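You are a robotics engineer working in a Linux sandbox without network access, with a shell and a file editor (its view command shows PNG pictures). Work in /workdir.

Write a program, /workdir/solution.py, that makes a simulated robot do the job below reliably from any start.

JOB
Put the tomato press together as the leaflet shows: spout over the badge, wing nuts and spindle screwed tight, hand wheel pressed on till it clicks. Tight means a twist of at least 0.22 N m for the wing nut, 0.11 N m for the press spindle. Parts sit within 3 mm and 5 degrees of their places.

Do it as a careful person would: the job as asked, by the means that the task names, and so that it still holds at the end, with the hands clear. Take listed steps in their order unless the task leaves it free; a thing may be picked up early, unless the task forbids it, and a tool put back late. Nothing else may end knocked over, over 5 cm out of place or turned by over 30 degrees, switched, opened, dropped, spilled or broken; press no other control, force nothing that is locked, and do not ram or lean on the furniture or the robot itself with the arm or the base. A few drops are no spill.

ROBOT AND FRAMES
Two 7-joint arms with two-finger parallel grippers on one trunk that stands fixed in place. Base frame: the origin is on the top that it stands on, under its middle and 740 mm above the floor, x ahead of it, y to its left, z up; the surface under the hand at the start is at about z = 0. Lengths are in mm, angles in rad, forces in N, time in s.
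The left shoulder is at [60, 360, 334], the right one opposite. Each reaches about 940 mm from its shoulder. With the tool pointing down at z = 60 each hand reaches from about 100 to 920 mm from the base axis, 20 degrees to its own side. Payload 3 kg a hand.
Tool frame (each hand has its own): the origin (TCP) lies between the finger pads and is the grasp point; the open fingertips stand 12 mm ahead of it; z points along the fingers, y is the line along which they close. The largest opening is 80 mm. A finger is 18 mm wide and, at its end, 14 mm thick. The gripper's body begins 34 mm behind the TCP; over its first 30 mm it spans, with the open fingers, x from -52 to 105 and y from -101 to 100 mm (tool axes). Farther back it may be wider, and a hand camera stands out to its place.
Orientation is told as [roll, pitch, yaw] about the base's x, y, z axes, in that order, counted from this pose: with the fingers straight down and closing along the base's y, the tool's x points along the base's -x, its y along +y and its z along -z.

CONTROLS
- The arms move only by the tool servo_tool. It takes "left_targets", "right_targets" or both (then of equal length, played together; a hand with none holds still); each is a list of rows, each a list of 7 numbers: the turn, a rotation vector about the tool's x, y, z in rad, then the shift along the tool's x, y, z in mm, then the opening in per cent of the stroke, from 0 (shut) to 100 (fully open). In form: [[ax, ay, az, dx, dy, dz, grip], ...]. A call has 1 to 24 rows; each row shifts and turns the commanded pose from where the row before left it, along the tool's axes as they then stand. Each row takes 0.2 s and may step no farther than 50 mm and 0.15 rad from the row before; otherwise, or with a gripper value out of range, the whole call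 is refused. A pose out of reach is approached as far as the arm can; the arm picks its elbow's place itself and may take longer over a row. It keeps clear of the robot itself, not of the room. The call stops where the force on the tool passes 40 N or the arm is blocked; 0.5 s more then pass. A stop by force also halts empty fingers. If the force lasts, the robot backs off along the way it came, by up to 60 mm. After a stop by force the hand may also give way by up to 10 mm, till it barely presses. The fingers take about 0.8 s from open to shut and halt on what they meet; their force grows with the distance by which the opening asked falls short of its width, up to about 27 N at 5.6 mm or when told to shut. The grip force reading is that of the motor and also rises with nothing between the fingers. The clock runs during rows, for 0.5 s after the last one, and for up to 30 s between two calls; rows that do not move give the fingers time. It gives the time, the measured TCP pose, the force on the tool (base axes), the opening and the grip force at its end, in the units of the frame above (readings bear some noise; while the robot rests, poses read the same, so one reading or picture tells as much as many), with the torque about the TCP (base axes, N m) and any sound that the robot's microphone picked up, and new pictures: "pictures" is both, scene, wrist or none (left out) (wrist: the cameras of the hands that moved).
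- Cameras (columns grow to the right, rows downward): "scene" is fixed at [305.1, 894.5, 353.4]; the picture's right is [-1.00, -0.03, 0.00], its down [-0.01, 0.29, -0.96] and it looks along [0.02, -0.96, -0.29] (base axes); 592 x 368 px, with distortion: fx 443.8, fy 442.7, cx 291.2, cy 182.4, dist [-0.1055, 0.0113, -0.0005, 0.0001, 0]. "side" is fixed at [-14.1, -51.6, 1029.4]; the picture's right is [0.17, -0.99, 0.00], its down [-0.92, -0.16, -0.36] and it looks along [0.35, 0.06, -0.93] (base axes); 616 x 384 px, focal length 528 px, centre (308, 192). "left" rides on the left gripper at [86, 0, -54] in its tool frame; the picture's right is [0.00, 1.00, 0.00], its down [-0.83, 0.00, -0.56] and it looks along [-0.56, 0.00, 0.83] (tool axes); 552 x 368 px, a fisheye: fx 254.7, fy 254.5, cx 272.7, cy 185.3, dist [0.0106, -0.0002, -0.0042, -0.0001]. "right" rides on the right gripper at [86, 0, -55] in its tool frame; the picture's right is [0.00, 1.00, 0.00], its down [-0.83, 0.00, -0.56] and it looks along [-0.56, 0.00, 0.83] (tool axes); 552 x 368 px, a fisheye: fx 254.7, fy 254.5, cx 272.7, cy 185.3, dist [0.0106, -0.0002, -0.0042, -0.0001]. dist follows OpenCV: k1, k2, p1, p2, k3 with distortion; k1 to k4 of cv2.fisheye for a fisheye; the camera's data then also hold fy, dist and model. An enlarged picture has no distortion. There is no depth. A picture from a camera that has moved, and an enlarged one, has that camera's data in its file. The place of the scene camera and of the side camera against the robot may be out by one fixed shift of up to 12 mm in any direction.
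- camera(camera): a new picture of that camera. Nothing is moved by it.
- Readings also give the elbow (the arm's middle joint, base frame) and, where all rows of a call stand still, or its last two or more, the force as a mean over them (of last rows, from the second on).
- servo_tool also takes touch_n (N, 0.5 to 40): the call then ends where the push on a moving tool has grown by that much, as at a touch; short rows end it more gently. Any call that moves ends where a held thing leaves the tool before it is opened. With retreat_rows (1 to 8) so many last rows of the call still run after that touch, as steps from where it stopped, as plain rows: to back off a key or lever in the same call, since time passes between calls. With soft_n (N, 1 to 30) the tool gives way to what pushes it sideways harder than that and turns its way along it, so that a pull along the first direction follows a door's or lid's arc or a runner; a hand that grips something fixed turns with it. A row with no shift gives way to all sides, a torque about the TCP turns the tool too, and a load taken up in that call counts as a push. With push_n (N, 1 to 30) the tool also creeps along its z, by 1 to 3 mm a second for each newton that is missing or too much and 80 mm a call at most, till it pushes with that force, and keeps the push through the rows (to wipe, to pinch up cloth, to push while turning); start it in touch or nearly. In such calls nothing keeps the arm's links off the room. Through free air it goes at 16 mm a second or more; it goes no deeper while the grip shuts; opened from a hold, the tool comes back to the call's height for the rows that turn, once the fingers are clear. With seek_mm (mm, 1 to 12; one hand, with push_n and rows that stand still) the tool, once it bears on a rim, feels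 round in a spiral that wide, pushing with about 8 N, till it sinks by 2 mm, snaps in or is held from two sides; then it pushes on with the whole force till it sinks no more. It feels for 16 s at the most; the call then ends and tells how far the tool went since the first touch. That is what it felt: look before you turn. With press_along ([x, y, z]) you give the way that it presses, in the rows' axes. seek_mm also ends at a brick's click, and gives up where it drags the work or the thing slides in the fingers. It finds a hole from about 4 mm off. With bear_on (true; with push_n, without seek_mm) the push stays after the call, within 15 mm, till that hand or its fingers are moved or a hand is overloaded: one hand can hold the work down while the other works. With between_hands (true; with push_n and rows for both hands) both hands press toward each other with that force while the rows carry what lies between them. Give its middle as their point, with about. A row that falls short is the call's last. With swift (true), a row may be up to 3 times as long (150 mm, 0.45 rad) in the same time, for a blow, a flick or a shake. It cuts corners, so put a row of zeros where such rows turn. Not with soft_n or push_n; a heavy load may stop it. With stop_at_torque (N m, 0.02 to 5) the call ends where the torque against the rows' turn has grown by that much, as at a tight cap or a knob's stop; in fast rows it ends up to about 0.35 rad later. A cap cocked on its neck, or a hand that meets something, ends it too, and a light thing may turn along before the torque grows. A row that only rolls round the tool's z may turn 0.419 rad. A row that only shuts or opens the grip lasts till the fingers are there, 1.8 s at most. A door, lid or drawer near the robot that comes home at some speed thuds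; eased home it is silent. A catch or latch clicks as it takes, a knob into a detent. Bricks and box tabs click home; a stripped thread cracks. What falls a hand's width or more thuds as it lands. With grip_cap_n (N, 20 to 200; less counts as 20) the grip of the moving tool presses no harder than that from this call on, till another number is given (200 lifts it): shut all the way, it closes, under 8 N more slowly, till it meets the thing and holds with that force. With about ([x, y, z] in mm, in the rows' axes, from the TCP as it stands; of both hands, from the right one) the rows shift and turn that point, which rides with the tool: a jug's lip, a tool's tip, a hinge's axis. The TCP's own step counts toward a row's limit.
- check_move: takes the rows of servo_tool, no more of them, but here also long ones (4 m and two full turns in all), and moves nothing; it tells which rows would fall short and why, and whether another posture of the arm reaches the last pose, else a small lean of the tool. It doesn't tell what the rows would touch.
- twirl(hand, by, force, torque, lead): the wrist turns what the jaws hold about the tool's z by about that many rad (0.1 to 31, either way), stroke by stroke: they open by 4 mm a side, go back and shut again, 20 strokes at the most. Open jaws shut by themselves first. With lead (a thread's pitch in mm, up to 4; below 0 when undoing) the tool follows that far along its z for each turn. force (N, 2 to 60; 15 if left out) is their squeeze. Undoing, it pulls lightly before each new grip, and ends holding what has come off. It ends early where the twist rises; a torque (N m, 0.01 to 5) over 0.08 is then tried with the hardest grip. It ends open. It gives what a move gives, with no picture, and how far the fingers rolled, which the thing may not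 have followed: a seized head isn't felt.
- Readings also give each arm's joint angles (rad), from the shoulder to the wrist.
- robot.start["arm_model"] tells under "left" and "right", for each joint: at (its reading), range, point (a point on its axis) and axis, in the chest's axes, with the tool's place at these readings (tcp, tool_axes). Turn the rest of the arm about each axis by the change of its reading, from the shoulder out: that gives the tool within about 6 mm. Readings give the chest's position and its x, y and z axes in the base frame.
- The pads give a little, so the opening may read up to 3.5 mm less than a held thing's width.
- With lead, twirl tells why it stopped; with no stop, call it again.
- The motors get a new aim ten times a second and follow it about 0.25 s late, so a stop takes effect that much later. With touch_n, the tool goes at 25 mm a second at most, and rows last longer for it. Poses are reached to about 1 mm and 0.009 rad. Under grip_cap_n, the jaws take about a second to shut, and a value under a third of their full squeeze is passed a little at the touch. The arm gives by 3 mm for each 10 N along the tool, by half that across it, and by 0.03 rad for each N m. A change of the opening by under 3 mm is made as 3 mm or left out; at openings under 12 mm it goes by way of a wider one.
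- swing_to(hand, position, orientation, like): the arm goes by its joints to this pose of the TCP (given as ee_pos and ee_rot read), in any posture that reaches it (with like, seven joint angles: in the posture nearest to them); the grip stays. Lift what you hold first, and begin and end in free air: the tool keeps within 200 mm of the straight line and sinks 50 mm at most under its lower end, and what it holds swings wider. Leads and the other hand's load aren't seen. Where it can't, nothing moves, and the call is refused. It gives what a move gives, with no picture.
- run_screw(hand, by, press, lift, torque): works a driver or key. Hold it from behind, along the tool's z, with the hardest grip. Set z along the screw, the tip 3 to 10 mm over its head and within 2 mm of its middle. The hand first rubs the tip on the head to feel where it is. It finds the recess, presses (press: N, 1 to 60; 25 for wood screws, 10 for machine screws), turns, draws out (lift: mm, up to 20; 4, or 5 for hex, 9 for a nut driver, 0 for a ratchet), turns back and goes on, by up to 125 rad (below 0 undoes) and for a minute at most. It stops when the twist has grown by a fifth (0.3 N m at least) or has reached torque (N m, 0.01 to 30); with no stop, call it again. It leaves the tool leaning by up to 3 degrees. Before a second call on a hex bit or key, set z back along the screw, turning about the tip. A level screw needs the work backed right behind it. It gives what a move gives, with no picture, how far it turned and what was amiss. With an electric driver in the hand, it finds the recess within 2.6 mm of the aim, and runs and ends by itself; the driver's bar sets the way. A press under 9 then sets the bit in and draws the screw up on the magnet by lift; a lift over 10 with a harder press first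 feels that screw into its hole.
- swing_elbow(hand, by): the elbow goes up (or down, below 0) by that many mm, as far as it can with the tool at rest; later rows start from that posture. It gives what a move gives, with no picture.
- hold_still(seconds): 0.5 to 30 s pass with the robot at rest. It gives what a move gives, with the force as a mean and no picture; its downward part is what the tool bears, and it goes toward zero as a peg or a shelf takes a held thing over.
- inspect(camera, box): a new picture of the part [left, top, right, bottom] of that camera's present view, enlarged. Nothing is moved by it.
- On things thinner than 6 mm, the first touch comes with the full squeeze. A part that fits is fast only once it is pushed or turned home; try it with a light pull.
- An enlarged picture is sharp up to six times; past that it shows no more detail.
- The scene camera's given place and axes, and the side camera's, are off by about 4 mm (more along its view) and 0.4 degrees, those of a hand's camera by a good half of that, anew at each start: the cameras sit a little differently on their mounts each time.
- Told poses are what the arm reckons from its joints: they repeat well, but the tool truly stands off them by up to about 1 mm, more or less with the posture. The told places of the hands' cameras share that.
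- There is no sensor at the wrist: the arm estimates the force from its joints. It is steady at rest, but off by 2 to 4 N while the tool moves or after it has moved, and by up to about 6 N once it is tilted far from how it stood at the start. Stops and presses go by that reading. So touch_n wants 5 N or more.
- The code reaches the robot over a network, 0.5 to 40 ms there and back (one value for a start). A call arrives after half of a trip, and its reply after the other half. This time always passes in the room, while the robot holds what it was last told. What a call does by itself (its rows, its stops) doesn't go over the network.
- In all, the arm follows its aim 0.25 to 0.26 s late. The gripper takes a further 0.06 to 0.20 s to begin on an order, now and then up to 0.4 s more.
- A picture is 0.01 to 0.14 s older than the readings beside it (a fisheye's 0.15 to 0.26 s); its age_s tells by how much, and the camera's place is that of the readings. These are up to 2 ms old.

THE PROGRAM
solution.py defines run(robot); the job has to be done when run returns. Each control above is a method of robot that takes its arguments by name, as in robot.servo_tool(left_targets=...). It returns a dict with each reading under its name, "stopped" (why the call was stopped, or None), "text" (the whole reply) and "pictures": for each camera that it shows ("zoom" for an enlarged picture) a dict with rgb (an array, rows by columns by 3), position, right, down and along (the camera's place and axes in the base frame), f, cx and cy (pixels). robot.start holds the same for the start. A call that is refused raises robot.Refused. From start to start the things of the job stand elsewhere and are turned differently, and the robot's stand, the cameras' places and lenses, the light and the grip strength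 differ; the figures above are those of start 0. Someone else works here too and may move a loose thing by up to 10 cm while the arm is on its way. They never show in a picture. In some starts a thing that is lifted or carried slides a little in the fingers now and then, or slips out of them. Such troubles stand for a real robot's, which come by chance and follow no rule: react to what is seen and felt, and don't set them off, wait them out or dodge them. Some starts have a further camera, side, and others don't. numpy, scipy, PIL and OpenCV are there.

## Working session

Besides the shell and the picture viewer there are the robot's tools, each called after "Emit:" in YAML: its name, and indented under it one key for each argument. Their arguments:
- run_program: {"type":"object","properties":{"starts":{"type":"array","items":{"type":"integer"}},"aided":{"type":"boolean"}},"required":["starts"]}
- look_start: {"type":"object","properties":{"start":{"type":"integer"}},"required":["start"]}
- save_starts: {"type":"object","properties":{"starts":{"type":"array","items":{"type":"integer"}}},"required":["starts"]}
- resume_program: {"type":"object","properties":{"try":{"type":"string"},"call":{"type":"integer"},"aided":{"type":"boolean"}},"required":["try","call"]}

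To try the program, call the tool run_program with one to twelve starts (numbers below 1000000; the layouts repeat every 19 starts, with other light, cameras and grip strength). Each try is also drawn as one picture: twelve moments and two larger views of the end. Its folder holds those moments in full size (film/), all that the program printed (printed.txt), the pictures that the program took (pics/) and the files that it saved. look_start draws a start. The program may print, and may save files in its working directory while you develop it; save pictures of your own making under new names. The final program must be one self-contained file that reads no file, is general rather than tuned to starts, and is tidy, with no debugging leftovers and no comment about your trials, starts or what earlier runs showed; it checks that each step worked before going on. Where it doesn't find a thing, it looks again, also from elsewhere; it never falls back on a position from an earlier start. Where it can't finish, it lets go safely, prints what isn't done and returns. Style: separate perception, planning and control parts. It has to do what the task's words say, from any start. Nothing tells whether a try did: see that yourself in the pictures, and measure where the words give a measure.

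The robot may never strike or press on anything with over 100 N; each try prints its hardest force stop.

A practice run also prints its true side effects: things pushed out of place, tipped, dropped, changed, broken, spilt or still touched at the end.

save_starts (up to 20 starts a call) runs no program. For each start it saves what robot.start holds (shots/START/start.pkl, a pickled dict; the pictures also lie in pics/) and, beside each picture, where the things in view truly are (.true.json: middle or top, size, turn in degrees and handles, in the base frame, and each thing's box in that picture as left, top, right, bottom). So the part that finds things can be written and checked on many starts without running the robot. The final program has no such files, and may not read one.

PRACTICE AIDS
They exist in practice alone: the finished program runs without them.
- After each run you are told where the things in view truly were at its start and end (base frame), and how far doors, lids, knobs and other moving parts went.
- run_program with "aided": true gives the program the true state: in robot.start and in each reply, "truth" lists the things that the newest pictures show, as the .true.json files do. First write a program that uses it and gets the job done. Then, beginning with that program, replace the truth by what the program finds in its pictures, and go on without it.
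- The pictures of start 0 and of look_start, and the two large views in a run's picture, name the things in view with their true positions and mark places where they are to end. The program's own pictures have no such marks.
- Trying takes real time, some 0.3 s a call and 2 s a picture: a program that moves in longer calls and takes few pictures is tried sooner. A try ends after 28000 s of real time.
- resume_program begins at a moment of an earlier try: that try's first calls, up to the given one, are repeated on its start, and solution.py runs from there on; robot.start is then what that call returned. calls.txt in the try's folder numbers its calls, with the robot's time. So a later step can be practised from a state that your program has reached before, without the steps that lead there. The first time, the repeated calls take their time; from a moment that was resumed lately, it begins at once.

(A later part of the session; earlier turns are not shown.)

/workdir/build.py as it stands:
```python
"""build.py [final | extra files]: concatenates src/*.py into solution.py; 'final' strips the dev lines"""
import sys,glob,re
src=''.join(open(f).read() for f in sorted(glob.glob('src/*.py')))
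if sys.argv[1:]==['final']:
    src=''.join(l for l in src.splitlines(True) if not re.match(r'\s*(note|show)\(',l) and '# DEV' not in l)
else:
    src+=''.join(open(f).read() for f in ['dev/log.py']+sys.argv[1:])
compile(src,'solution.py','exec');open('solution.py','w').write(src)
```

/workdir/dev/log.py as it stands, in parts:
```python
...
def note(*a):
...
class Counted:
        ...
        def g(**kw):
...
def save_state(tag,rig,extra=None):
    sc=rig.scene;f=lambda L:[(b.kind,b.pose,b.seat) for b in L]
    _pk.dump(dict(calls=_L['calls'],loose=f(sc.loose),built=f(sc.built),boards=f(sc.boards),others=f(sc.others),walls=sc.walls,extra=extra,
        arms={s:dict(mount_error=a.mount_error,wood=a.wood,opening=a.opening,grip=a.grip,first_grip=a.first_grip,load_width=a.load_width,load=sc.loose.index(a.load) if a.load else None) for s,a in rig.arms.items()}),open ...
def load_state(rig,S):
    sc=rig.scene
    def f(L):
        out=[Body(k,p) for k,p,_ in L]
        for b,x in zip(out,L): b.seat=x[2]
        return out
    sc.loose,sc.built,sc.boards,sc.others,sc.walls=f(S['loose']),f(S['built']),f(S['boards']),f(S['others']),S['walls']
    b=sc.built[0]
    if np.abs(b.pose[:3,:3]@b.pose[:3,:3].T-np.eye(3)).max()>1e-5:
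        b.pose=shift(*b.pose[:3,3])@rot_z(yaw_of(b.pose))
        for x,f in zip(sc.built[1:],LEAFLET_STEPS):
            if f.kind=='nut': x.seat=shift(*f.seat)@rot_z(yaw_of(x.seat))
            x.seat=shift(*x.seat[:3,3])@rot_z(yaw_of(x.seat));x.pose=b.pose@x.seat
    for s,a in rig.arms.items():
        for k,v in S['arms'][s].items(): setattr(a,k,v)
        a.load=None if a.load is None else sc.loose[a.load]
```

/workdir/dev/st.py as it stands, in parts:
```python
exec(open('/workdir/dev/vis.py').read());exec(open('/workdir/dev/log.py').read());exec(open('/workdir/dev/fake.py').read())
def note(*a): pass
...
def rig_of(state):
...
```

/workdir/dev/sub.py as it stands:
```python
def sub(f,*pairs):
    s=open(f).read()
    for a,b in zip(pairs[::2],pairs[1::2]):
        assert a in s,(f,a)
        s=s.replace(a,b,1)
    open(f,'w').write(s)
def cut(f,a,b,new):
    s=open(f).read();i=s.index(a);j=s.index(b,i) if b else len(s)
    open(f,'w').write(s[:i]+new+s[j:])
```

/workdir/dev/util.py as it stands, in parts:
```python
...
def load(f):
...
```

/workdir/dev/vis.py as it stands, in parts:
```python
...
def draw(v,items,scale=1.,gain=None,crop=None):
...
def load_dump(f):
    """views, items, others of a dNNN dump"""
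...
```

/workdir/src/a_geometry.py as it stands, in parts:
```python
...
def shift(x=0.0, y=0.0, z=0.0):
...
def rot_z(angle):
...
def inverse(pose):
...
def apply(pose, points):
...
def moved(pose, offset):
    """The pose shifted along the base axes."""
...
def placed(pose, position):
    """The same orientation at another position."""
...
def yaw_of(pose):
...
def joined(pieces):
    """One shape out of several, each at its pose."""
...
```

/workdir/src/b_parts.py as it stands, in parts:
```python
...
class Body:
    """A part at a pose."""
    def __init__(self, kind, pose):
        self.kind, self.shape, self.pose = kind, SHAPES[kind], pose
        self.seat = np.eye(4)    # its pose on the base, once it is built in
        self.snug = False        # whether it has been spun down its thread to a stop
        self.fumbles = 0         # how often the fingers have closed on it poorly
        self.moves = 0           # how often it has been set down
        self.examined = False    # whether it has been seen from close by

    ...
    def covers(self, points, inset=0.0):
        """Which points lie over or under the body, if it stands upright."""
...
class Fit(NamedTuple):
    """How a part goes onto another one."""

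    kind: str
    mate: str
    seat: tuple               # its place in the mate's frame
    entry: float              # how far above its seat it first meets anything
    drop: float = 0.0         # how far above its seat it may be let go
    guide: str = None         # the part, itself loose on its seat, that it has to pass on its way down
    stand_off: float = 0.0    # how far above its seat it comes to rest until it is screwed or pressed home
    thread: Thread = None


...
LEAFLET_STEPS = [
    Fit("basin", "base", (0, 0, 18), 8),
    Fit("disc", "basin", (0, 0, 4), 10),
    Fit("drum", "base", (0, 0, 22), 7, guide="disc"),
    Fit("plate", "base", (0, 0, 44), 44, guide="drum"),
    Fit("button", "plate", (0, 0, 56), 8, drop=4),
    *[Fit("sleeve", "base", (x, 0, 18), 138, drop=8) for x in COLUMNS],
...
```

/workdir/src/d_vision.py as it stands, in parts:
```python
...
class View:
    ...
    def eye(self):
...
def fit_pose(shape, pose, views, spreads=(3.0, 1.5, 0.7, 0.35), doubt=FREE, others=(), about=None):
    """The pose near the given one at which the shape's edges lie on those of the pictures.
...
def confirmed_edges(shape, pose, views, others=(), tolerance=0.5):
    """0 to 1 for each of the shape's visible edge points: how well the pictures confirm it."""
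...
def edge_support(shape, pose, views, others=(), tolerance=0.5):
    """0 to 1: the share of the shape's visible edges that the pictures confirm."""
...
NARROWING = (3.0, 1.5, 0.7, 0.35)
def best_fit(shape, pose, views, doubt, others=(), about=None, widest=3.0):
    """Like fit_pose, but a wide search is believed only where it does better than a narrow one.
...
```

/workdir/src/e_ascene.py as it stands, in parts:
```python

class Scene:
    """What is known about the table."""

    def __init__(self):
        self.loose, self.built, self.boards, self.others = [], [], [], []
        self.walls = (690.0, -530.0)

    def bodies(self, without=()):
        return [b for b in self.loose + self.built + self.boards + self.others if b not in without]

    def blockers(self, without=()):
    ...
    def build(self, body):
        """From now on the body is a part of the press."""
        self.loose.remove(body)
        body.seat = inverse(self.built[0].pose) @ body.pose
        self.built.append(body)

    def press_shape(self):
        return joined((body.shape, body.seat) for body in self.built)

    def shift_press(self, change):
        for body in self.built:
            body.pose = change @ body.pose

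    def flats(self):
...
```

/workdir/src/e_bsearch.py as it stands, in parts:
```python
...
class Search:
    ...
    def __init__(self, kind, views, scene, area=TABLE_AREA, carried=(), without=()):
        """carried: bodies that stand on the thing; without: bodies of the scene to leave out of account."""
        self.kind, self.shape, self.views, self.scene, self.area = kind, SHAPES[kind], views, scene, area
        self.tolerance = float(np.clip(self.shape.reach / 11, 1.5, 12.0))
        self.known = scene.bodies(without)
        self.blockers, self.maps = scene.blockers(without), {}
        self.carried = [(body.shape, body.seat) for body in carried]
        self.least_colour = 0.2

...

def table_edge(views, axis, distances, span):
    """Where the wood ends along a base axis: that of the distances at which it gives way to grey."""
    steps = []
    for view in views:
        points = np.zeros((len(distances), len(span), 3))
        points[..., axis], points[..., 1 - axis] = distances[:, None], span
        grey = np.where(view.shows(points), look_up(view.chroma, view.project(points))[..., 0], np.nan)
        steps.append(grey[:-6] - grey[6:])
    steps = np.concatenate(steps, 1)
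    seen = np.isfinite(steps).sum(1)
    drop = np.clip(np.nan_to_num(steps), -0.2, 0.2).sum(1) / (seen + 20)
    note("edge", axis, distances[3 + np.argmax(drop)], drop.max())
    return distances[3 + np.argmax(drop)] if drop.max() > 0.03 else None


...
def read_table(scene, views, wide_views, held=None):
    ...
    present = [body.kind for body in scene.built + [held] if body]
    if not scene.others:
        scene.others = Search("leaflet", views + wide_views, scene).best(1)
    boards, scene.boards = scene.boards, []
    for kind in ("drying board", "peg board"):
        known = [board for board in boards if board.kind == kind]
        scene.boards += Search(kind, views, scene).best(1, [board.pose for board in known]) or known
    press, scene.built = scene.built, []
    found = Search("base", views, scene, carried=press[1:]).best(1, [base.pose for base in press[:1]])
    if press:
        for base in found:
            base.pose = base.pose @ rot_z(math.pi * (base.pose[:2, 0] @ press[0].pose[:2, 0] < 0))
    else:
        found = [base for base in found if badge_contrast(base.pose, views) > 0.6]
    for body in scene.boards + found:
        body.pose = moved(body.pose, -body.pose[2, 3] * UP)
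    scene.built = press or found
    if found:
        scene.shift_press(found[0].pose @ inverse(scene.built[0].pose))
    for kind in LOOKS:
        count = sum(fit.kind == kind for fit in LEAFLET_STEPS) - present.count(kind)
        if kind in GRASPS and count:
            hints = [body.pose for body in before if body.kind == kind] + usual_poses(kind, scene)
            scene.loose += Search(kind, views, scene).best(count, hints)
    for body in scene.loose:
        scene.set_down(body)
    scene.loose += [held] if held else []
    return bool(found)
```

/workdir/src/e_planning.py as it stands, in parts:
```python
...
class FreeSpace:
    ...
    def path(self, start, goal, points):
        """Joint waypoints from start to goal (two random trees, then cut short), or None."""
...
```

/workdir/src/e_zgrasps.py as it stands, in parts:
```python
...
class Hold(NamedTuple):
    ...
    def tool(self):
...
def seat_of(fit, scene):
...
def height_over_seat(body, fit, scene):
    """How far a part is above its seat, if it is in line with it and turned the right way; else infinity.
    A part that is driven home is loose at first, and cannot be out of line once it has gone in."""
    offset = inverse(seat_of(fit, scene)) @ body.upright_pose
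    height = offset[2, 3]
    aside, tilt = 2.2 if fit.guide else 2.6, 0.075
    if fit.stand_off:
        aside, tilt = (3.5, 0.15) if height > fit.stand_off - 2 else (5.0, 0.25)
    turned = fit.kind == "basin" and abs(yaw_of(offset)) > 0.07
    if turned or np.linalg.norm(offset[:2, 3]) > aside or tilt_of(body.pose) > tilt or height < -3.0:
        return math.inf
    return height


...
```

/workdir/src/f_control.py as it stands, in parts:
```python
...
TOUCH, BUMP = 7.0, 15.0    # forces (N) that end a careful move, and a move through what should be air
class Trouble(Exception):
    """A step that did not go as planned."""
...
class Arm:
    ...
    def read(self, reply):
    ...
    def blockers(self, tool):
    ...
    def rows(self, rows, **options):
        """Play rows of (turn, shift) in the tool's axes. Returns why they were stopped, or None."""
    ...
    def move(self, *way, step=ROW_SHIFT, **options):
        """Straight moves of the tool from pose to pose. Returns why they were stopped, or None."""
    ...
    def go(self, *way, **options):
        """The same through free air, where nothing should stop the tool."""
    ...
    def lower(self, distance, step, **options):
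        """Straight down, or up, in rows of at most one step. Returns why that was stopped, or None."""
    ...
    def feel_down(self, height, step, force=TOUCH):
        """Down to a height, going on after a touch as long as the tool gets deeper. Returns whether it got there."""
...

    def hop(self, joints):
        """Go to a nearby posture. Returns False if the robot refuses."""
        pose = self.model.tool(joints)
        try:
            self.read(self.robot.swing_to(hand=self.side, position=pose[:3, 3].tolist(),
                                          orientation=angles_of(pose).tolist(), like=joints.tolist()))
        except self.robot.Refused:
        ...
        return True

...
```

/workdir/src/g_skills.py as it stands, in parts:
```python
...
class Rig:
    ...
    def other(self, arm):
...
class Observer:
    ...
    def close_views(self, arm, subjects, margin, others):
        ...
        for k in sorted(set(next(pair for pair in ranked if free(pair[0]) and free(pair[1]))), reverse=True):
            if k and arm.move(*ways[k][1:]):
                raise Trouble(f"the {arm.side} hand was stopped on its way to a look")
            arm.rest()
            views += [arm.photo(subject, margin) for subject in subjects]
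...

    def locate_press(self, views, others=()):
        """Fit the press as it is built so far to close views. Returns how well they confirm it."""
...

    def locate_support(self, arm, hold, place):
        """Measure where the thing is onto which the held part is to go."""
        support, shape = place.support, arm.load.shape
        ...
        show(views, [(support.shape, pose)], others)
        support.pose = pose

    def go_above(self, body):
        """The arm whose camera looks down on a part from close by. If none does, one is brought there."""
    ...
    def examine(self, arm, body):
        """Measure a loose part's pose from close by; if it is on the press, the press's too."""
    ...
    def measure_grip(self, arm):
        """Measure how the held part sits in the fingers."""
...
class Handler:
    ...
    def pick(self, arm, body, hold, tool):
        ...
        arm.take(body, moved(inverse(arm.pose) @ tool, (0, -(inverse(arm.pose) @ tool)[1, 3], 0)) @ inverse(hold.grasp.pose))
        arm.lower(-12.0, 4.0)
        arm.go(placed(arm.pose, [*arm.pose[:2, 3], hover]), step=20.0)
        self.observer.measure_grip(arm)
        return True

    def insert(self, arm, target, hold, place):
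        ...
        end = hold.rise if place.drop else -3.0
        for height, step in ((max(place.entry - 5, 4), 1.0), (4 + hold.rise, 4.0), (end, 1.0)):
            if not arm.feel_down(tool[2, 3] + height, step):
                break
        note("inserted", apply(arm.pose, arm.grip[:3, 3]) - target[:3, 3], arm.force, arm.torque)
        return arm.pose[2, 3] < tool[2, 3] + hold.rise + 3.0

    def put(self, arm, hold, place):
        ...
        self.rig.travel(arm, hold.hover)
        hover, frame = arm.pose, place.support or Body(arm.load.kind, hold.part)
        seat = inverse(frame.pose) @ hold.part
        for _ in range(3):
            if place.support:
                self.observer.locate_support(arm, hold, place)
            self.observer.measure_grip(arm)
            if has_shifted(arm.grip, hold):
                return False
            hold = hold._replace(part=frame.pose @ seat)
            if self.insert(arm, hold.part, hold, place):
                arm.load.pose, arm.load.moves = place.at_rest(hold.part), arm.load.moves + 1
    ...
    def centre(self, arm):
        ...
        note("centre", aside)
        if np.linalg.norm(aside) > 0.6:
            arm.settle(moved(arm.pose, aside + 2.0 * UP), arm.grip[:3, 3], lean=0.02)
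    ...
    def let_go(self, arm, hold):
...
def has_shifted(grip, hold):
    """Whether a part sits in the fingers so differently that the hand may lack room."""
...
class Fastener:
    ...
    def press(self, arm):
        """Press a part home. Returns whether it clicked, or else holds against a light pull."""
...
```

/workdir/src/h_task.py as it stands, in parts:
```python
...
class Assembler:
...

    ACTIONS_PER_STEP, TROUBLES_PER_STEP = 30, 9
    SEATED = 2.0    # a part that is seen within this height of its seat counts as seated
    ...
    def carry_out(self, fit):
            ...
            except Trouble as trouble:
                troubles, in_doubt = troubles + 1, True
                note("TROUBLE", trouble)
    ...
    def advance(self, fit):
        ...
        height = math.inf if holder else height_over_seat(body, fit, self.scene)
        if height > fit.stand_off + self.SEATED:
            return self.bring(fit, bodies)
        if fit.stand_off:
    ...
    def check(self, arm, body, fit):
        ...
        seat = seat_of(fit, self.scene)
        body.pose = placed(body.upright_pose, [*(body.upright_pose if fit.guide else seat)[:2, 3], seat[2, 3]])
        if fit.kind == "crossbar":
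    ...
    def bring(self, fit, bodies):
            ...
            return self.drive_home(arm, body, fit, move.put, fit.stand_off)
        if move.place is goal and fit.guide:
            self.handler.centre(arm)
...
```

View /tmp/m.png

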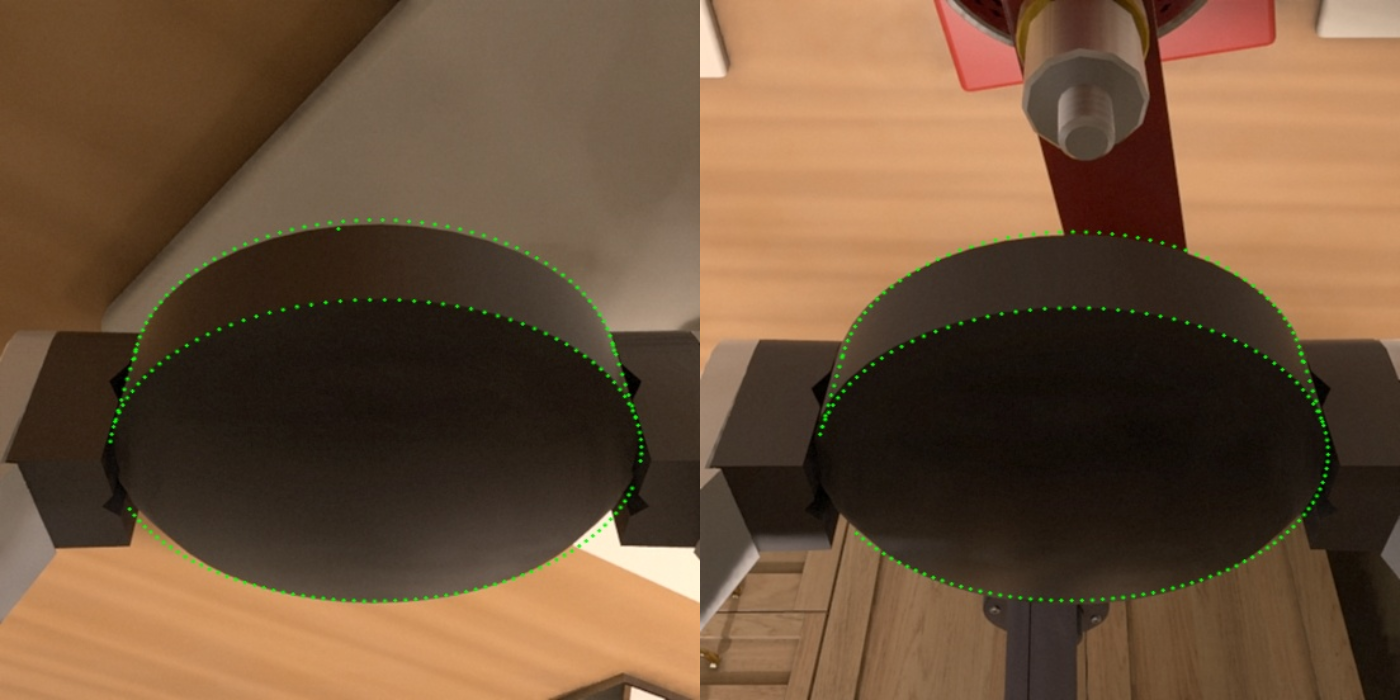

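```bash
cd /workdir && cat > /tmp/e2.py <<'E'
exec(open('dev/sub.py').read())
sub('src/b_parts.py','''        self.seat = np.eye(4)    # its pose on the base, once it is built in
''','','''    guide: str = None         # the part, itself loose on its seat, that it has to pass on its way down
''','''    guide: str = None         # the part, itself loose on its seat, that it has to pass on its way down
    loose: bool = False       # whether it has so much play that it has to be slid to the middle
''','''    Fit("basin", "base", (0, 0, 18), 8),
    Fit("disc", "basin", (0, 0, 4), 10),
    Fit("drum", "base", (0, 0, 22), 7, guide="disc"),
    Fit("plate", "base", (0, 0, 44), 44, guide="drum"),
''','''    Fit("basin", "base", (0, 0, 18), 8, loose=True),
    Fit("disc", "base", (0, 0, 22), 10, guide="basin", loose=True),
    Fit("drum", "base", (0, 0, 22), 7, guide="disc", loose=True),
    Fit("plate", "base", (0, 0, 44), 44, guide="drum", loose=True),
''')
sub('src/e_ascene.py','''        body.seat = inverse(self.built[0].pose) @ body.pose
''','','''    def press_shape(self):
        return joined((body.shape, body.seat) for body in self.built)

    def shift_press(self, change):
        for body in self.built:
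            body.pose = change @ body.pose
''','''    def groups(self):
        """The parts of the press, in groups that have play against each other."""
        loose = [("basin",), ("disc",), ("drum",), ("plate", "button")]
        groups = [[body for body in self.built if body.kind in kinds] for kinds in loose]
        return [group for group in [[b for b in self.built if b not in sum(groups, [])], *groups] if group]
''','''

class Scene:''','''

def pieces_of(group):
    """The shapes of a group of bodies, each with its pose in the first one's frame."""
    return [(body.shape, inverse(group[0].pose) @ body.pose) for body in group]


def move_group(group, pose):
    """Move bodies together, so that the first one comes to this pose."""
    for body, (_, relative) in zip(group, pieces_of(group)):
        body.pose = pose @ relative


class Scene:''')
sub('src/e_bsearch.py','''"""carried: bodies that stand on the thing; without''','''"""carried: shapes, and their poses, that stand on the thing; without''','''        self.blockers, self.maps = scene.blockers(without), {}
        self.carried = [(body.shape, body.seat) for body in carried]
''','''        self.blockers, self.carried, self.maps = scene.blockers(without), carried, {}
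''','carried=press[1:])','carried=pieces_of(press)[1:])','''        scene.shift_press(found[0].pose @ inverse(scene.built[0].pose))
''','''        move_group(scene.built, found[0].pose)
''','''def table_edge(''','''def fit_press(scene, views, others=()):
    """Fit the press as it is built so far to close views, first as a whole and then group by group.
    Returns how well they confirm it."""
    whole = joined(pieces_of(scene.built))
    move_group(scene.built, best_fit(whole, scene.built[0].pose, views, (1e-4, 1e-4, 0.02, 3, 3, 1e-3), others)[0])
    for group in scene.groups() if scene.built[1:] else ():
        around = [(body.shape, body.pose) for body in scene.built if body not in group] + list(others)
        doubt = (1e-4, 1e-4, 0.005, 1, 1, 1e-3)
        move_group(group, best_fit(joined(pieces_of(group)), group[0].pose, views, doubt, around, widest=1.5)[0])
    return edge_support(joined(pieces_of(scene.built)), scene.built[0].pose, views, others, 0.3)


def table_edge(''')
s=open('src/g_skills.py').read()
a=s.index('    def locate_press(');b=s.index('    def locate_support(')
s=s[:a]+'''    def locate_press(self, views, others=()):    # DEV
        pose = self.scene.built[0].pose; support = fit_press(self.scene, views, others); found = self.scene.built[0].pose    # DEV
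        note("press", found[:3, 3], yaw_of(found), "moved", found[:2, 3] - pose[:2, 3], support, *[(inverse(found) @ g[0].pose)[:2, 3].round(1).tolist() for g in self.scene.groups()[1:]])
        return support    # DEV

'''+s[b:]
open('src/g_skills.py','w').write(s)
sub('src/g_skills.py','''"""Measure where the thing is onto which the held part is to go."""''','''"""The pose, measured from close by, of the thing onto which the held part is to go."""''','''        support.pose = pose
''','''        if support not in self.scene.built:
            support.pose = pose
        return pose
''','''            if k and arm.move(*ways[k][1:]):
                raise Trouble(f"the {arm.side} hand was stopped on its way to a look")
''','''            if k and "force" in str(arm.move(*ways[k][1:])):
                raise Trouble(f"the {arm.side} hand met something on its way to a look")
''','''        arm.lower(-12.0, 4.0)
        arm.go(placed(arm.pose, [*arm.pose[:2, 3], hover]), step=20.0)
''','''        if arm.lower(-12.0, 4.0, touch_n=BUMP):
            self.let_go(arm, hold)
            raise Trouble(f"the {body.kind} does not come up")
        arm.go(placed(arm.pose, [*arm.pose[:2, 3], hover]), step=20.0)
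''','''        for height, step in ((max(place.entry - 5, 4), 1.0), (4 + hold.rise, 4.0), (end, 1.0)):
            if not arm.feel_down(tool[2, 3] + height, step):
                break
''','''        entered = tool[2, 3] + max(place.entry - 5, 4)
        if not arm.feel_down(entered, 1.0) and arm.pose[2, 3] > tool[2, 3] + place.entry - 3 > tool[2, 3] + 3:
            arm.seek()
        for height, step in ((4 + hold.rise, 4.0), (end, 1.0)):
            if arm.pose[2, 3] > entered + 2 or not arm.feel_down(tool[2, 3] + height, step):
                break
''','''        hover, frame = arm.pose, place.support or Body(arm.load.kind, hold.part)
        seat = inverse(frame.pose) @ hold.part
        for _ in range(3):
            if place.support:
                self.observer.locate_support(arm, hold, place)
            self.observer.measure_grip(arm)
            if has_shifted(arm.grip, hold):
                return False
            hold = hold._replace(part=frame.pose @ seat)
''','''        hover, seat = arm.pose, place.support and inverse(place.support.pose) @ hold.part
        for _ in range(3):
            if place.support:
                hold = hold._replace(part=self.observer.locate_support(arm, hold, place) @ seat)
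            self.observer.measure_grip(arm)
            if has_shifted(arm.grip, hold):
                return False
''','''        if np.linalg.norm(aside) > 0.6:''','''        if np.linalg.norm(aside) > 0.5:''')
sub('src/f_control.py','''    def hop(self''','''    def seek(self):
        """The held part bears on a rim: feel around until it sinks."""
        self.rows([[0.0] * 6] * 3, push_n=TOUCH, seek_mm=3.0, press_along=(-self.pose[2, :3]).tolist())
        note("seek", self.pose[:3, 3], self.force, self.reply["text"].split("\\n")[0][:200], self.reply["stopped"])

    def hop(self''')
sub('src/e_zgrasps.py','''    aside, tilt = 2.2 if fit.guide else 2.6, 0.075
    if fit.stand_off:
        aside, tilt = (3.5, 0.15) if height > fit.stand_off - 2 else (5.0, 0.25)
''','''    aside, tilt = 2.0 if fit.loose else 6.0, 0.075
    if fit.stand_off:
        aside, tilt = (3.5, 0.15) if height > fit.stand_off - 2 else (9.0, 0.25)
''','''    A part that is driven home is loose at first, and cannot be out of line once it has gone in."""''','''    A part that fits closely cannot be out of line once it has gone down."""''')
sub('src/h_task.py','ACTIONS_PER_STEP, TROUBLES_PER_STEP = 30, 9','ACTIONS_PER_STEP, TROUBLES_PER_STEP = 40, 12','''troubles + 1, True''','''troubles + 1, in_doubt or not isinstance(trouble, NoWay)''','''        if height > fit.stand_off + self.SEATED:
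''','''        near = not holder and np.linalg.norm((body.middle - seat_of(fit, self.scene)[:3, 3])[:2]) < 15
        if near and not body.examined:
            return self.observer.examine(self.observer.go_above(body), body)
        if height > fit.stand_off + self.SEATED:
''','''if fit.guide else seat)''','''if fit.loose else seat)''','''        if move.place is goal and fit.guide:''','''        if move.place is goal and fit.loose:''')
E
python3 /tmp/e2.py && python3 build.py && sed -i 's/(b.kind,b.pose,b.seat)/(b.kind,b.pose,None)/' dev/log.py && python3 - <<'E'
s=open('/workdir/dev/log.py').read()
a=s.index("    b=sc.built[0]\n");b=s.index("    for s,a in rig.arms.items():\n        for k,v")
s=s[:a]+"""    for x in sc.built:
        x.pose=shift(*x.pose[:3,3])@rot_z(yaw_of(x.pose))
"""+s[b:]
s=s.replace("        for b,x in zip(out,L): b.seat=x[2]\n","        for b,x in zip(out,L):\n            if x[2] is not None and L is S['built']: b.pose=L[0][1]@x[2]\n")
open('/workdir/dev/log.py','w').write(s)
E
grep -n "def inverse" -A8 src/a_geometry.py; grep -n "def upright" -A10 src/a_geometry.py; cat dev/r1.py dev/mk.py; sed -n 1,30p dev/vis.py
```

```text
43:def inverse(pose):
44-    return np.linalg.inv(pose)
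45-
46-
47-def apply(pose, points):
48-    return np.asarray(points, float) @ pose[:3, :3].T + pose[:3, 3]
49-
50-
51-def moved(pose, offset):
86:def upright(pose, height=0.0, direction=UP):
87-    """The pose with its z axis turned into a direction, about the point at this height on that axis."""
88-    turned = turn_between(pose[:3, 2], direction) @ pose
89-    return moved(turned, apply(pose - turned, (0, 0, height)))
90-
91-
92-def wrap(angle, period=2 * math.pi):
93-    return (angle + period / 2) % period - period / 2
94-
95-
96-def angle_between(first, second):
def run(robot):
    robot=Counted(robot,STATE['calls']).fill();A=Assembler(robot);load_state(A.rig,STATE)
    tell(robot,['nut','spindle','wheel','washer'])
    for fit in LEAFLET_STEPS[globals().get('FIRST',len(A.scene.built)-1):globals().get('LAST',14)]:
        save_state(fit.kind,A.rig);A.carry_out(fit)
    A.retire();tell(robot)
"""mk.py state.pkl extra.py: solution.py that resumes from a saved state"""
import sys,glob,base64,pickle
src=''.join(open(f).read() for f in sorted(glob.glob('src/*.py'))+['dev/log.py'])
raw=open(sys.argv[1],'rb').read()
src+='\nimport base64\nSTATE=_pk.loads(base64.b64decode(%r))\n'%base64.b64encode(raw).decode()
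src+='''def resumed(robot):
    robot=Counted(robot,STATE['calls']).fill();sc=Scene();rig=Rig(robot,sc);load_state(rig,STATE);ob=Observer(rig)
    return robot,sc,rig,ob,Handler(rig,ob)
'''
open('solution.py','w').write(src+''.join(open(f).read() for f in sys.argv[2:]))
compile(open('solution.py').read(),'s','exec');print('call',pickle.loads(raw)['calls'])
import glob,sys,json,pickle,time
sys.path.insert(0,'/workdir/dev');sys.path.insert(0,'/workdir')
import util,mont
exec(''.join(open(f).read() for f in sorted(glob.glob('/workdir/src/*.py'))))
np.set_printoptions(suppress=True,linewidth=200,precision=3)
def view_of(f,fix=np.eye(4)):
    c=util.load(f);return View(c['rgb'],camera_pose(c)@fix,c['f'],(c['cx']-.5,c['cy']-.5))
def draw(v,items,scale=1.,gain=None,crop=None):
    im=v.rgb[:,:,::-1].astype(np.float32);g=gain or 200/np.percentile(im,97)
    im=cv2.resize(np.clip(255*(im*g/255)**0.75,0,255).astype(np.uint8),None,fx=scale,fy=scale,interpolation=cv2.INTER_CUBIC)
    allu=[]
    for sh,pose in items:
        p,t=visible_edges(sh,pose,v)
        U=(v.project(apply(pose,p))+.5)*scale-.5;allu.append(U)
        for u in U: cv2.circle(im,(int(round(u[0]*16)),int(round(u[1]*16))),14,(0,255,0),-1,cv2.LINE_AA,4)
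    if crop and len(allu[0]):
        lo=np.maximum(allu[0].min(0)-crop,0).astype(int);hi=(allu[0].max(0)+crop).astype(int);im=im[lo[1]:hi[1],lo[0]:hi[0]]
    return im
def bundle(items,fix,spreads=(4,3,2,1.5,1,0.7,.5,.35,.35)):
    """items: [shape,pose,[views],doubt]; views carry .told"""
    for sp in spreads:
        for it in range(4):
            n=len(items);A=np.zeros((6*n+6,)*2);b=np.zeros(6*n+6)
            for k,(sh,pose,views,doubt) in enumerate(items):
                piv=apply(pose,sh.middle);s=slice(6*k,6*k+6);A[s,s]+=np.diag(1/np.square(doubt))
                for v in views:
                    v.pose=v.told@fix
                    a,c=edge_equations(v,pose,visible_edges(sh,pose,v),sp,piv)
                    R=v.pose[:3,:3];d=piv-v.eye;D=np.array([[0,-d[2],d[1]],[d[2],0,-d[0]],[-d[1],d[0],0]])
                    M=np.zeros((6,6*n+6));M[:,s]=np.eye(6);M[:3,-6:-3]=-R;M[3:,-6:-3]=D@R;M[3:,-3:]=-R
```

```bash
cd /workdir && grep -n "def load_dump" -A16 dev/vis.py; ls runs/039_start50/state_* | xargs -n1 basename | tr '\n' ' '; ls runs/039_start50/d*pkl | xargs -n1 basename | tr '\n' ' ' | cut -c1-1500
```

```text
60:def load_dump(f):
61-    """views, items, others of a dNNN dump"""
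62-    import os
63-    d=os.path.dirname(f)
64-    if d not in _IDX:
65-        _IDX[d]={}
66-        for p in glob.glob(d+'/pics/*zoom*.png'): _IDX[d][int(cv2.imread(p).sum())]=p
67-    V,I,O=pickle.load(open(f,'rb'));S=dict(SHAPES,finger=FINGER);g=lambda L:[(S[n],p) for n,p in L];views=[]
68-    for s,pose,fo,c,b,w in V:
69-        v=View(cv2.imread(_IDX[d][s])[:,:,::-1].copy(),pose,fo,c,g(b));v.wood=w;views.append(v)
70-    return views,g(I),g(O)
state_0056_basin.pkl state_0119_disc.pkl state_0168_drum.pkl state_0240_plate.pkl state_0294_button.pkl state_0546_sleeve.pkl state_0740_sleeve.pkl state_0793_crossbar.pkl state_0850_washer.pkl state_1024_washer.pkl state_1065_nut.pkl state_1362_nut.pkl d001_69_basin.pkl d003_76_basin.pkl d004_94_base.pkl d006_96_basin.pkl d007_119_basin.pkl d009_131_disc.pkl d011_138_disc.pkl d012_149_basin.pkl d014_151_disc.pkl d015_168_disc.pkl d017_182_drum.pkl d019_195_drum.pkl d021_202_drum.pkl d022_213_disc.pkl d024_215_drum.pkl d025_224_disc.pkl d027_226_drum.pkl d028_240_drum.pkl d030_251_plate.pkl d032_258_plate.pkl d033_269_drum.pkl d035_271_plate.pkl d036_294_plate.pkl d038_512_button.pkl d040_520_button.pkl d041_530_plate.pkl d043_532_button.pkl d044_546_button.pkl d046_563_sleeve.pkl d048_570_sleeve.pkl d049_581_base.pkl d051_583_sleeve.pkl d052_603_sleeve.pkl d054_617_sleeve.pkl d056_624_sleeve.pkl d057_633_base.pkl d059_635_sleeve.pkl d060_652_base.pkl d062_654_sleeve.pkl d063_668_base.pkl d065_670_sleeve.pkl d066_720_base.pkl d068_722_sleeve.pkl d069_740_sleeve.pkl d071_752_sleeve.pkl d073_761_sleeve.pkl d074_771_base.pkl d076_773_sleeve.pkl d077_793_sleeve.pkl d079_808_crossbar.pkl d081_817_crossbar.pkl d082_829_base.pkl d086_831_crossbar.pkl d087_850_crossbar.pkl d089_948_washer.pkl d091_989_washer.pkl d093_996_washer.pkl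 d094_1004_base.pkl d096_1006_washer.pkl d097_1024_washer.pkl d099_1033_washer.pkl d101_1041_washer.pkl d102_1050_base.pkl d104_1052_washer.pkl d105_1065_washer.pkl d107_1074_nut.pkl d109_1087_nut.pkl d111_1107_nut.pkl d113_1122_nut.pkl d115_1129_nut.pkl d116_1133_nut.pkl d117_1156_nut.pkl d119_1175_nut.pkl d121_1184_nut.pkl d122_1190_nut.pkl d123_1195_nut.pkl d124_1215_nut.pkl d126_1222_nut.pkl d127_1231_
```

```bash
cd /workdir && cat > dev/q5.py <<'E'
exec(open('/workdir/dev/st.py').read())
import sys
run=sys.argv[1];d='/workdir/runs/'+run
states=sorted(glob.glob(d+'/state_*'));calls=[int(s.split('_')[-2]) for s in states];cur=None
for f in sorted(glob.glob(d+'/d*.pkl')):
    c=int(f.split('_')[-2]);kind=f.split('_')[-1][:-4]
    if not int(sys.argv[2])<=c<=int(sys.argv[3]): continue
    views,items,others=load_dump(f)
    if len(views)<2 or np.linalg.norm(views[0].eye)<200: continue
    k=max(i for i,x in enumerate(calls) if x<c)
    if k!=cur:
        r,rig=rig_of(run+'/'+os.path.basename(states[k]));new=rig.scene
        if cur is None: sc=new
        else:
            for b in new.built[len(sc.built):]: b.pose=sc.built[0].pose@inverse(new.built[0].pose)@b.pose;sc.built.append(b)
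        cur=k
    if not sc.built[0].covers(apply(items[0][1],items[0][0].middle)): continue
    t=time.time();s=fit_press(sc,views,[] if kind in('base','basin','disc','drum','plate','crossbar') and any(b.kind==kind for b in sc.built) else items);B=sc.built[0].pose
    print(c,kind,B[:2,3].round(1),round(yaw_of(B),3),round(s,2),*[(inverse(B)@g[0].pose)[:2,3].round(1).tolist() for g in sc.groups()[1:]],'%.1fs'%(time.time()-t))
E
python3 dev/q5.py 039_start50 90 1620 | sed 's/0 / /g'
```

```text
94 base [230.2  60.10] 1.547 0.68 0.5s
119 basin [231.4  61.30] 1.546 0.73 0.6s
149 basin [231.8  60.70] 1.547 0.71 [-1.0, -0.0] 1.6s
168 disc [231.6  60.70] 1.549 0.68 [-0.9, 0.0] 1.5s
213 disc [231.6  58.50] 1.546 0.7 [-0.9, -0.5] [-0.7, -0.6] 2.0s
224 disc [231.8  58.60] 1.544 0.62 [-1.1, -0.3] [-1.1, -0.3] 2.6s
24 drum [232.3  58.60] 1.543 0.63 [-1.8, -0.3] [-2.3, -0.5] 2.1s
269 drum [232.9  61.50] 1.54 0.66 [-2.1, -0.7] [-2.7, -1.3] [-3.8, -2.4] 2.3s
294 plate [233.0  62.10] 1.545 0.68 [-2.6, -0.8] [-2.9, -0.7] [-3.8, -1.0] 2.7s
53 plate [230.6  59.40] 1.55 0.76 [-3.9, -0.8] [-4.2, -0.7] [-5.5, -0.4] [-2.3, -0.3] 2.0s
546 button [230.4  59.60] 1.55 0.78 [-4.1, -0.9] [-4.4, -0.9] [-5.1, -1.3] [-2.5, -0.4] 2.4s
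581 base [231.4  61.70] 1.541 0.73 [-2.2, -1.2] [-3.0, -1.4] [-3.4, -1.5] [-4.7, -0.4] 2.2s
603 sleeve [231.6  60.30] 1.547 0.78 [-2.6, -0.5] [-3.3, -0.8] [-3.7, -0.9] [-3.5, -0.0] 1.4s
617 sleeve [231.2  61.40] 1.547 0.75 [-2.4, -0.7] [-3.4, -1.2] [-3.9, -1.0] [-2.7, -0.6] 2.0s
633 base [231.6  61.30] 1.548 0.81 [-2.6, -0.7] [-3.7, -1.2] [-4.0, -0.5] [-2.7, -0.6] 1.5s
652 base [231.4  61.40] 1.546 0.73 [-2.4, -0.6] [-3.6, -1.1] [-3.7, -0.9] [-5.0, -0.5] 2.1s
668 base [231.4  61.10] 1.547 0.71 [-1.9, -0.8] [-3.4, -1.3] [-3.5, -1.0] [-4.9, -0.6] 2.0s
72 base [231.6  61.00] 1.548 0.8 [-2.3, -0.6] [-3.8, -1.0] [-3.8, -0.4] [-3.9, 0.5] 1.4s
74 sleeve [230.8  60.90] 1.546 0.79 [-2.4, -1.0] [-4.0, -1.3] [-3.9, -0.9] [-4.2, 0.2] 1.2s
771 base [231.1  60.70] 1.545 0.75 [-1.7, -1.0] [-3.0, -1.7] [-3.1, -1.2] [-2.6, -0.7] 1.8s
793 sleeve [231.8  60.60] 1.541 0.74 [-1.4, -0.8] [-2.8, -1.6] [-3.3, -1.0] [-2.4, -0.6] 1.6s
829 base [231.7  59.00] 1.541 0.73 [-2.2, -0.9] [-2.8, -1.7] [-3.1, -0.8] [-2.9, -0.7] 2.0s
85 crossbar [231.3  57.90] 1.543 0.71 [-1.6, -1.3] [-2.8, -1.9] [-3.6, -1.4] [-2.3, -1.2] 2.8s
1004 base [230.3  59.30] 1.54 0.63 [-1.7, -1.3] [-2.9, -1.9] [-3.7, -1.4] [-2.3, -1.2] 0.8s
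1024 washer [231.3  60.20] 1.55 0.62 [-2.8, -0.2] [-3.2, -1.8] [-4.0, -1.3] [-2.6, -1.1] 1.4s
105 base [231.4  60.10] 1.548 0.65 [-2.2, 0.5] [-2.6, -1.1] [-2.9, 0.1] [-2.2, -0.3] 2.1s
1065 washer [232.0  60.20] 1.544 0.62 [-1.3, 0.8] [-2.2, -0.7] [-2.2, 1.2] [-1.9, 0.3] 3.2s
1231 base [233.0  60.40] 1.541 0.76 [-1.9, -0.8] [-2.3, -0.5] [-3.3, -0.7] [-2.1, -0.4] 3.4s
1254 nut [231.1  60.40] 1.545 0.71 [-2.8, 0.2] [-2.5, -0.4] [-3.7, -0.4] [-2.7, 0.1] 3.0s
1263 nut [231.8  61.60] 1.541 0.71 [-2.5, 0.4] [-2.3, -0.4] [-3.7, -0.2] [-2.4, -0.4] 4.7s
1303 nut [232.3  61.00] 1.541 0.7 [-1.6, -0.6] [-1.6, -1.2] [-3.0, -0.7] [-1.6, -1.0] 5.6s
1312 nut [233.5  59.90] 1.547 0.63 [-2.3, -1.0] [-1.8, -1.3] [-3.8, -0.9] [-1.7, -1.1] 1.9s
1325 nut [233.3  60.10] 1.546 0.62 [-2.6, -1.1] [-1.9, -1.3] [-4.3, -1.0] [-1.8, -1.2] 2.0s
1334 nut [232.4  61.30] 1.541 0.72 [-2.0, -0.6] [-1.6, -1.1] [-3.2, -0.7] [-1.6, -0.3] 5.5s
1362 nut [232.7  61.10] 1.543 0.74 [-2.1, -0.8] [-1.4, -1.1] [-3.1, -0.7] [-1.5, -0.3] 5.0s
1478 base [233.6  59.50] 1.546 0.71 [-1.7, -1.5] [-1.4, -1.3] [-2.6, -0.8] [-1.9, -0.2] 3.0s
1493 nut [231.7  59.90] 1.54 0.7 [-1.6, -0.7] [-1.6, -1.3] [-2.7, 0.4] [-2.1, -0.2] 2.6s
1502 nut [233.5  59.90] 1.543 0.73 [-1.8, -1.0] [-1.8, -1.3] [-2.6, -1.3] [-2.3, -0.2] 2.2s
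1519 nut [231.8  59.90] 1.538 0.68 [-1.6, -0.3] [-2.0, -1.2] [-2.7, -0.2] [-2.5, -0.1] 2.7s
1528 nut [233.5  60.00] 1.543 0.75 [-1.6, -0.8] [-2.1, -1.2] [-2.6, -2.0] [-2.6, -0.1] 2.3s
1543 nut [232.8  58.60] 1.547 0.71 [-1.9, -0.7] [-2.2, -1.3] [-3.4, -1.3] [-2.5, -0.5] 6.0s
1554 nut [233.1  51.00] 1.539 0.42 [1.4, -0.7] [1.1, -1.3] [-0.1, -1.2] [0.8, -0.5] 2.2s
157 nut [232.7  59.10] 1.537 0.64 [1.3, 0.1] [0.9, -1.3] [-1.5, -1.9] [0.6, -0.5] 2.7s
1615 nut [233.0  58.20] 1.543 0.64 [1.2, 0.9] [0.7, -1.2] [-1.6, -1.4] [0.4, -0.4] 2.6s
```

```bash
cd /workdir && cat > dev/q6.py <<'E'
exec(open('/workdir/dev/st.py').read())
r,rig=rig_of('039_start50/state_1362*');sc=rig.scene
views,items,others=load_dump(glob.glob('runs/039_start50/d*_1554_*')[0])
move_group(sc.built,shift(232.8,59.5)@rot_z(1.545));W=joined(pieces_of(sc.built))
for dy in range(-10,6,2): print(dy,[round(edge_support(W,fit_pose(W,moved(sc.built[0].pose,(0,dy,0)),[v],(.7,.35),(1e-4,1e-4,.02,1,1,1e-3),items),[v],items,.3),2) for v in views])
cv2.imwrite('/tmp/m.png',np.hstack([cv2.resize(draw(v,[(W,sc.built[0].pose)]+items),(640,640)) for v in views]));print([v.eye for v in views])
E
python3 dev/q6.py
```

```text
-10 [0.43, 0.37]
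-8 [0.48, 0.38]
-6 [0.49, 0.4]
-4 [0.51, 0.43]
-2 [0.5, 0.47]
0 [0.51, 0.53]
2 [0.56, 0.72]
4 [0.6, 0.74]
[array([202.21,  90.45, 263.80]), array([269.32,  51.78, 264.20])]
```

View /tmp/m.png

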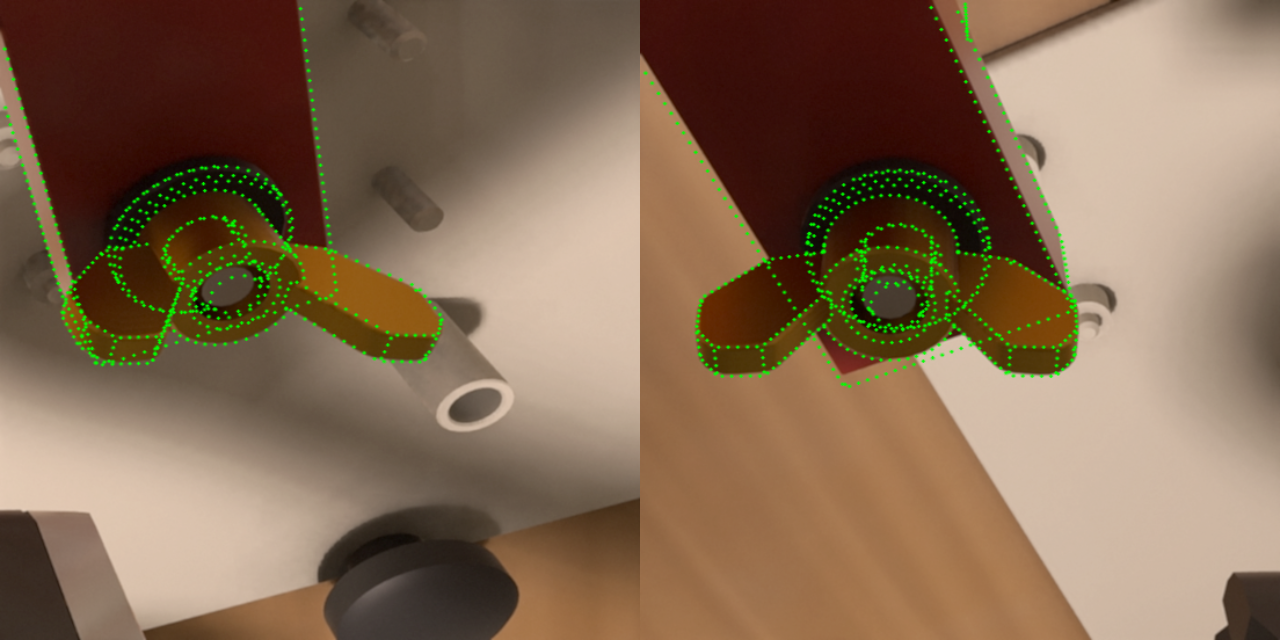

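```bash
cd /workdir && cat > /tmp/e3.py <<'E'
exec(open('dev/sub.py').read())
sub('src/e_bsearch.py','''    whole = joined(pieces_of(scene.built))
    move_group(scene.built, best_fit(whole, scene.built[0].pose, views, (1e-4, 1e-4, 0.02, 3, 3, 1e-3), others)[0])
''','''    whole, pose, doubt = joined(pieces_of(scene.built)), scene.built[0].pose, (1e-4, 1e-4, 0.02, 3, 3, 1e-3)
    fits = [best_fit(whole, pose, views, doubt, others)]
    for x, y in ((4, 0), (-4, 0), (0, 4), (0, -4)) if fits[0][1] < 0.56 else ():
        fits.append(best_fit(whole, pose @ shift(x, y), views, doubt, others, widest=1.5))
    move_group(scene.built, max(fits, key=lambda fit: fit[1])[0])
''')
sub('src/e_zgrasps.py','aside, tilt = 2.0 if fit.loose else 6.0, 0.075','aside, tilt = min(1.5 + 0.4 * body.moves, 3.0) if fit.loose else 6.0, 0.075')
E
python3 /tmp/e3.py && python3 build.py && python3 dev/q5.py 039_start50 1490 1580 && cat dev/par.sh && timeout 500 dev/par.sh dev/p6.py "button 039_start50/state_0294*" "button 039_start53/state_0*button*" "nut found/36" "washer 039_start50/state_0850*" 2>&1 | cut -c1-200
```

```text
1493 nut [231.70  59.90] 1.539 0.69 [-1.3, -0.2] [-0.0, 0.2] [-2.5, 0.3] [-1.0, -0.3] 2.8s
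1502 nut [233.60  59.90] 1.542 0.73 [-1.6, -0.6] [-0.2, 0.2] [-2.5, -1.4] [-1.2, -0.3] 2.5s
1519 nut [231.90  59.80] 1.537 0.67 [-1.5, -0.2] [-0.6, 0.2] [-2.8, -0.2] [-1.5, -0.2] 3.1s
1528 nut [233.50  60.00] 1.543 0.74 [-1.6, -0.7] [-0.7, 0.3] [-2.6, -2.1] [-1.6, -0.2] 2.4s
1543 nut [232.80  58.50] 1.546 0.71 [-1.9, -0.7] [-0.9, 0.1] [-3.4, -1.2] [-2.4, -0.5] 6.0s
1554 nut [233.20  54.70] 1.539 0.45 [1.1, -0.6] [2.0, 0.2] [-0.4, -1.1] [0.6, -0.4] 5.6s
1570 nut [232.70  59.10] 1.537 0.64 [1.3, 0.3] [1.9, 0.2] [-1.8, -0.8] [0.4, -0.4] 2.7s
#!/bin/bash
# par.sh script "args1" "args2"
export OMP_NUM_THREADS=1 OPENBLAS_NUM_THREADS=1
timeout 560 python3 $1 $2 > /tmp/o1 2>&1 & timeout 560 python3 $1 $3 >/tmp/o2 2>&1; wait; cat /tmp/o1 /tmp/o2 | sed 's/np.float64//g'
039_start50/state_0294* 1s 
   button(188,-260 t0 r0): l15 w24 p15/15 c1.8
039_start53/state_0*button* 3s 
   button(229,-340 t0 r0): NONE(3s)
```

```bash
cd /workdir && cat dev/p6.py | head -40; cat dev/p10.py | head -30; cat > /tmp/q.py <<'E'
exec(open('/workdir/dev/st.py').read())
r,rig=rig_of('039_start50/state_1362*');sc=rig.scene
views,items,others=load_dump(glob.glob('runs/039_start50/d*_1554_*')[0])
move_group(sc.built,shift(232.8,58.5)@rot_z(1.546));W=joined(pieces_of(sc.built));P=sc.built[0].pose;D=(1e-4,1e-4,.02,3,3,1e-3)
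for x,w in((0,3.),(0,1.5),(2,1.5),(4,1.5),(-4,1.5)):
    p,s=best_fit(W,P@shift(x,0),views,D,items,widest=w);print(x,w,p[:2,3],s,len(confirmed_edges(W,p,views,items)))
    for sp in NARROWING[1:]: print('   ',sp,fit_pose(W,P@shift(x,0),views,(sp,),D,items)[:2,3])
E
python3 /tmp/q.py
```

```text
exec(open('/workdir/dev/st.py').read())
def plan_from(state,kinds=None):
    r,rig=rig_of(state);sc=rig.scene;out=[];T0=time.time()
    for fit in LEAFLET_STEPS[len(sc.built)-1:]:
        B=[b for b in sc.loose if b.kind==fit.kind]
        if not B: out.append(fit.kind+' MISSING');break
        body=B[0];goal=goal_of(fit,sc);txt=fit.kind+'(%d,%d t%d r%d):'%(*body.middle[:2],np.degrees(tilt_of(body.pose)),np.degrees(np.arcsin(body.pose[2,0])))
        if kinds and fit.kind not in kinds: body.pose=moved(goal.poses[0],-fit.stand_off*UP);sc.build(body);continue
        for rep in range(4):
            t=time.time();m=plan_move(body,goal,sc,rig.working_spaces(body))
            if m is None: txt+=' NONE(%.0fs)'%(time.time()-t);body.pose=goal.poses[0];break
            pt=lambda h:np.degrees(np.arccos(-h.tool[2,2]*.99999))
            txt+=' %s%d%s w%.0f p%.0f/%.0f c%.1f'%(m.side[0],lean(m.pick.grasp),'' if any(m.pick.grasp is g for g in GRASPS[fit.kind]) else 'i',m.pick.grasp.width,pt(m.pick),pt(m.put),m.cost)+('' if m.place is goal else '>(%d,%d t%d)'%(*m.put.part[:2,3],np.degrees(tilt_of(m.put.part))))+('(%.0fs)'%(time.time()-t) if time.time()-t>8 else '')
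            body.pose=m.place.at_rest(m.put.part)
            if m.place is goal: break
        if fit.stand_off:
            body.pose=moved(body.pose,-fit.stand_off*UP);sp=rig.working_spaces(body)
            for G in [None]+[WING_FORK]*(fit.kind=='nut'):
                h=MovePlanner(body,sp,G).hold_from_above();txt+=' +%s%.1f'%(h[0][0],h[1].cost) if h else ' +NONE'
        out.append(txt);sc.build(body)
    print(state,'%.0fs'%(time.time()-T0),'\n   '+'\n   '.join(out),flush=True)
if __name__=='__main__':
    kinds=[a for a in sys.argv[1:] if '/' not in a]
    for a in sys.argv[1:]:
        if '/' in a: plan_from(a,kinds)
exec(open('/workdir/dev/st.py').read())
r,rig=rig_of(sys.argv[1]);sc=rig.scene
fit=LEAFLET_STEPS[len(sc.built)-1];goal=goal_of(fit,sc)
for b in [b for b in sc.loose if b.kind==fit.kind]:
    print(b.pose,[x.middle for x in sc.boards]);sp=rig.working_spaces(b)
    for th in (False,True):
        P=MovePlanner(b,sp);n=len(P.grasps);P.improvise(b.pose,th)
        L=[]
        for i,g in enumerate(P.grasps):
            if not P._fitting_holds(P.start,i): continue
            h=P._fitting_holds(P.start,i)[0]
            L.append('%s%d p%.0f w%.0f c%.1f %s'%('i'*(i>=n),lean(g),np.degrees(np.arccos(-h.tool[2,2])),g.width,g.cost,''.join(s[0] for s in SIDES if P._best_hold(s,P.start,i))))
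        print(len(P.grasps)-n,len(L),L[:24])
    t=time.time();m=plan_move(b,goal,sc,sp);print(m and (m.side,m.cost,m.put.part[:3,3],lean(m.pick.grasp)),time.time()-t)
0 3.0 [233.28  54.26] 0.44098015177880057 366
    1.5 [233.44  58.24]
    0.7 [233.37  56.37]
    0.35 [233.12  55.70]
0 1.5 [233.28  54.26] 0.44098015177880057 366
    1.5 [233.44  58.24]
    0.7 [233.37  56.37]
    0.35 [233.12  55.70]
2 1.5 [233.26  57.34] 0.48870316827250715 425
    1.5 [233.29  59.09]
    0.7 [233.31  59.87]
    0.35 [233.20  58.05]
4 1.5 [233.20  57.70] 0.5063412442196653 431
    1.5 [233.24  59.14]
    0.7 [233.21  60.15]
    0.35 [233.19  59.71]
-4 1.5 [232.99  50.05] 0.39570277421804345 402
    1.5 [233.60  55.51]
    0.7 [233.63  52.63]
    0.35 [232.91  51.13]
```

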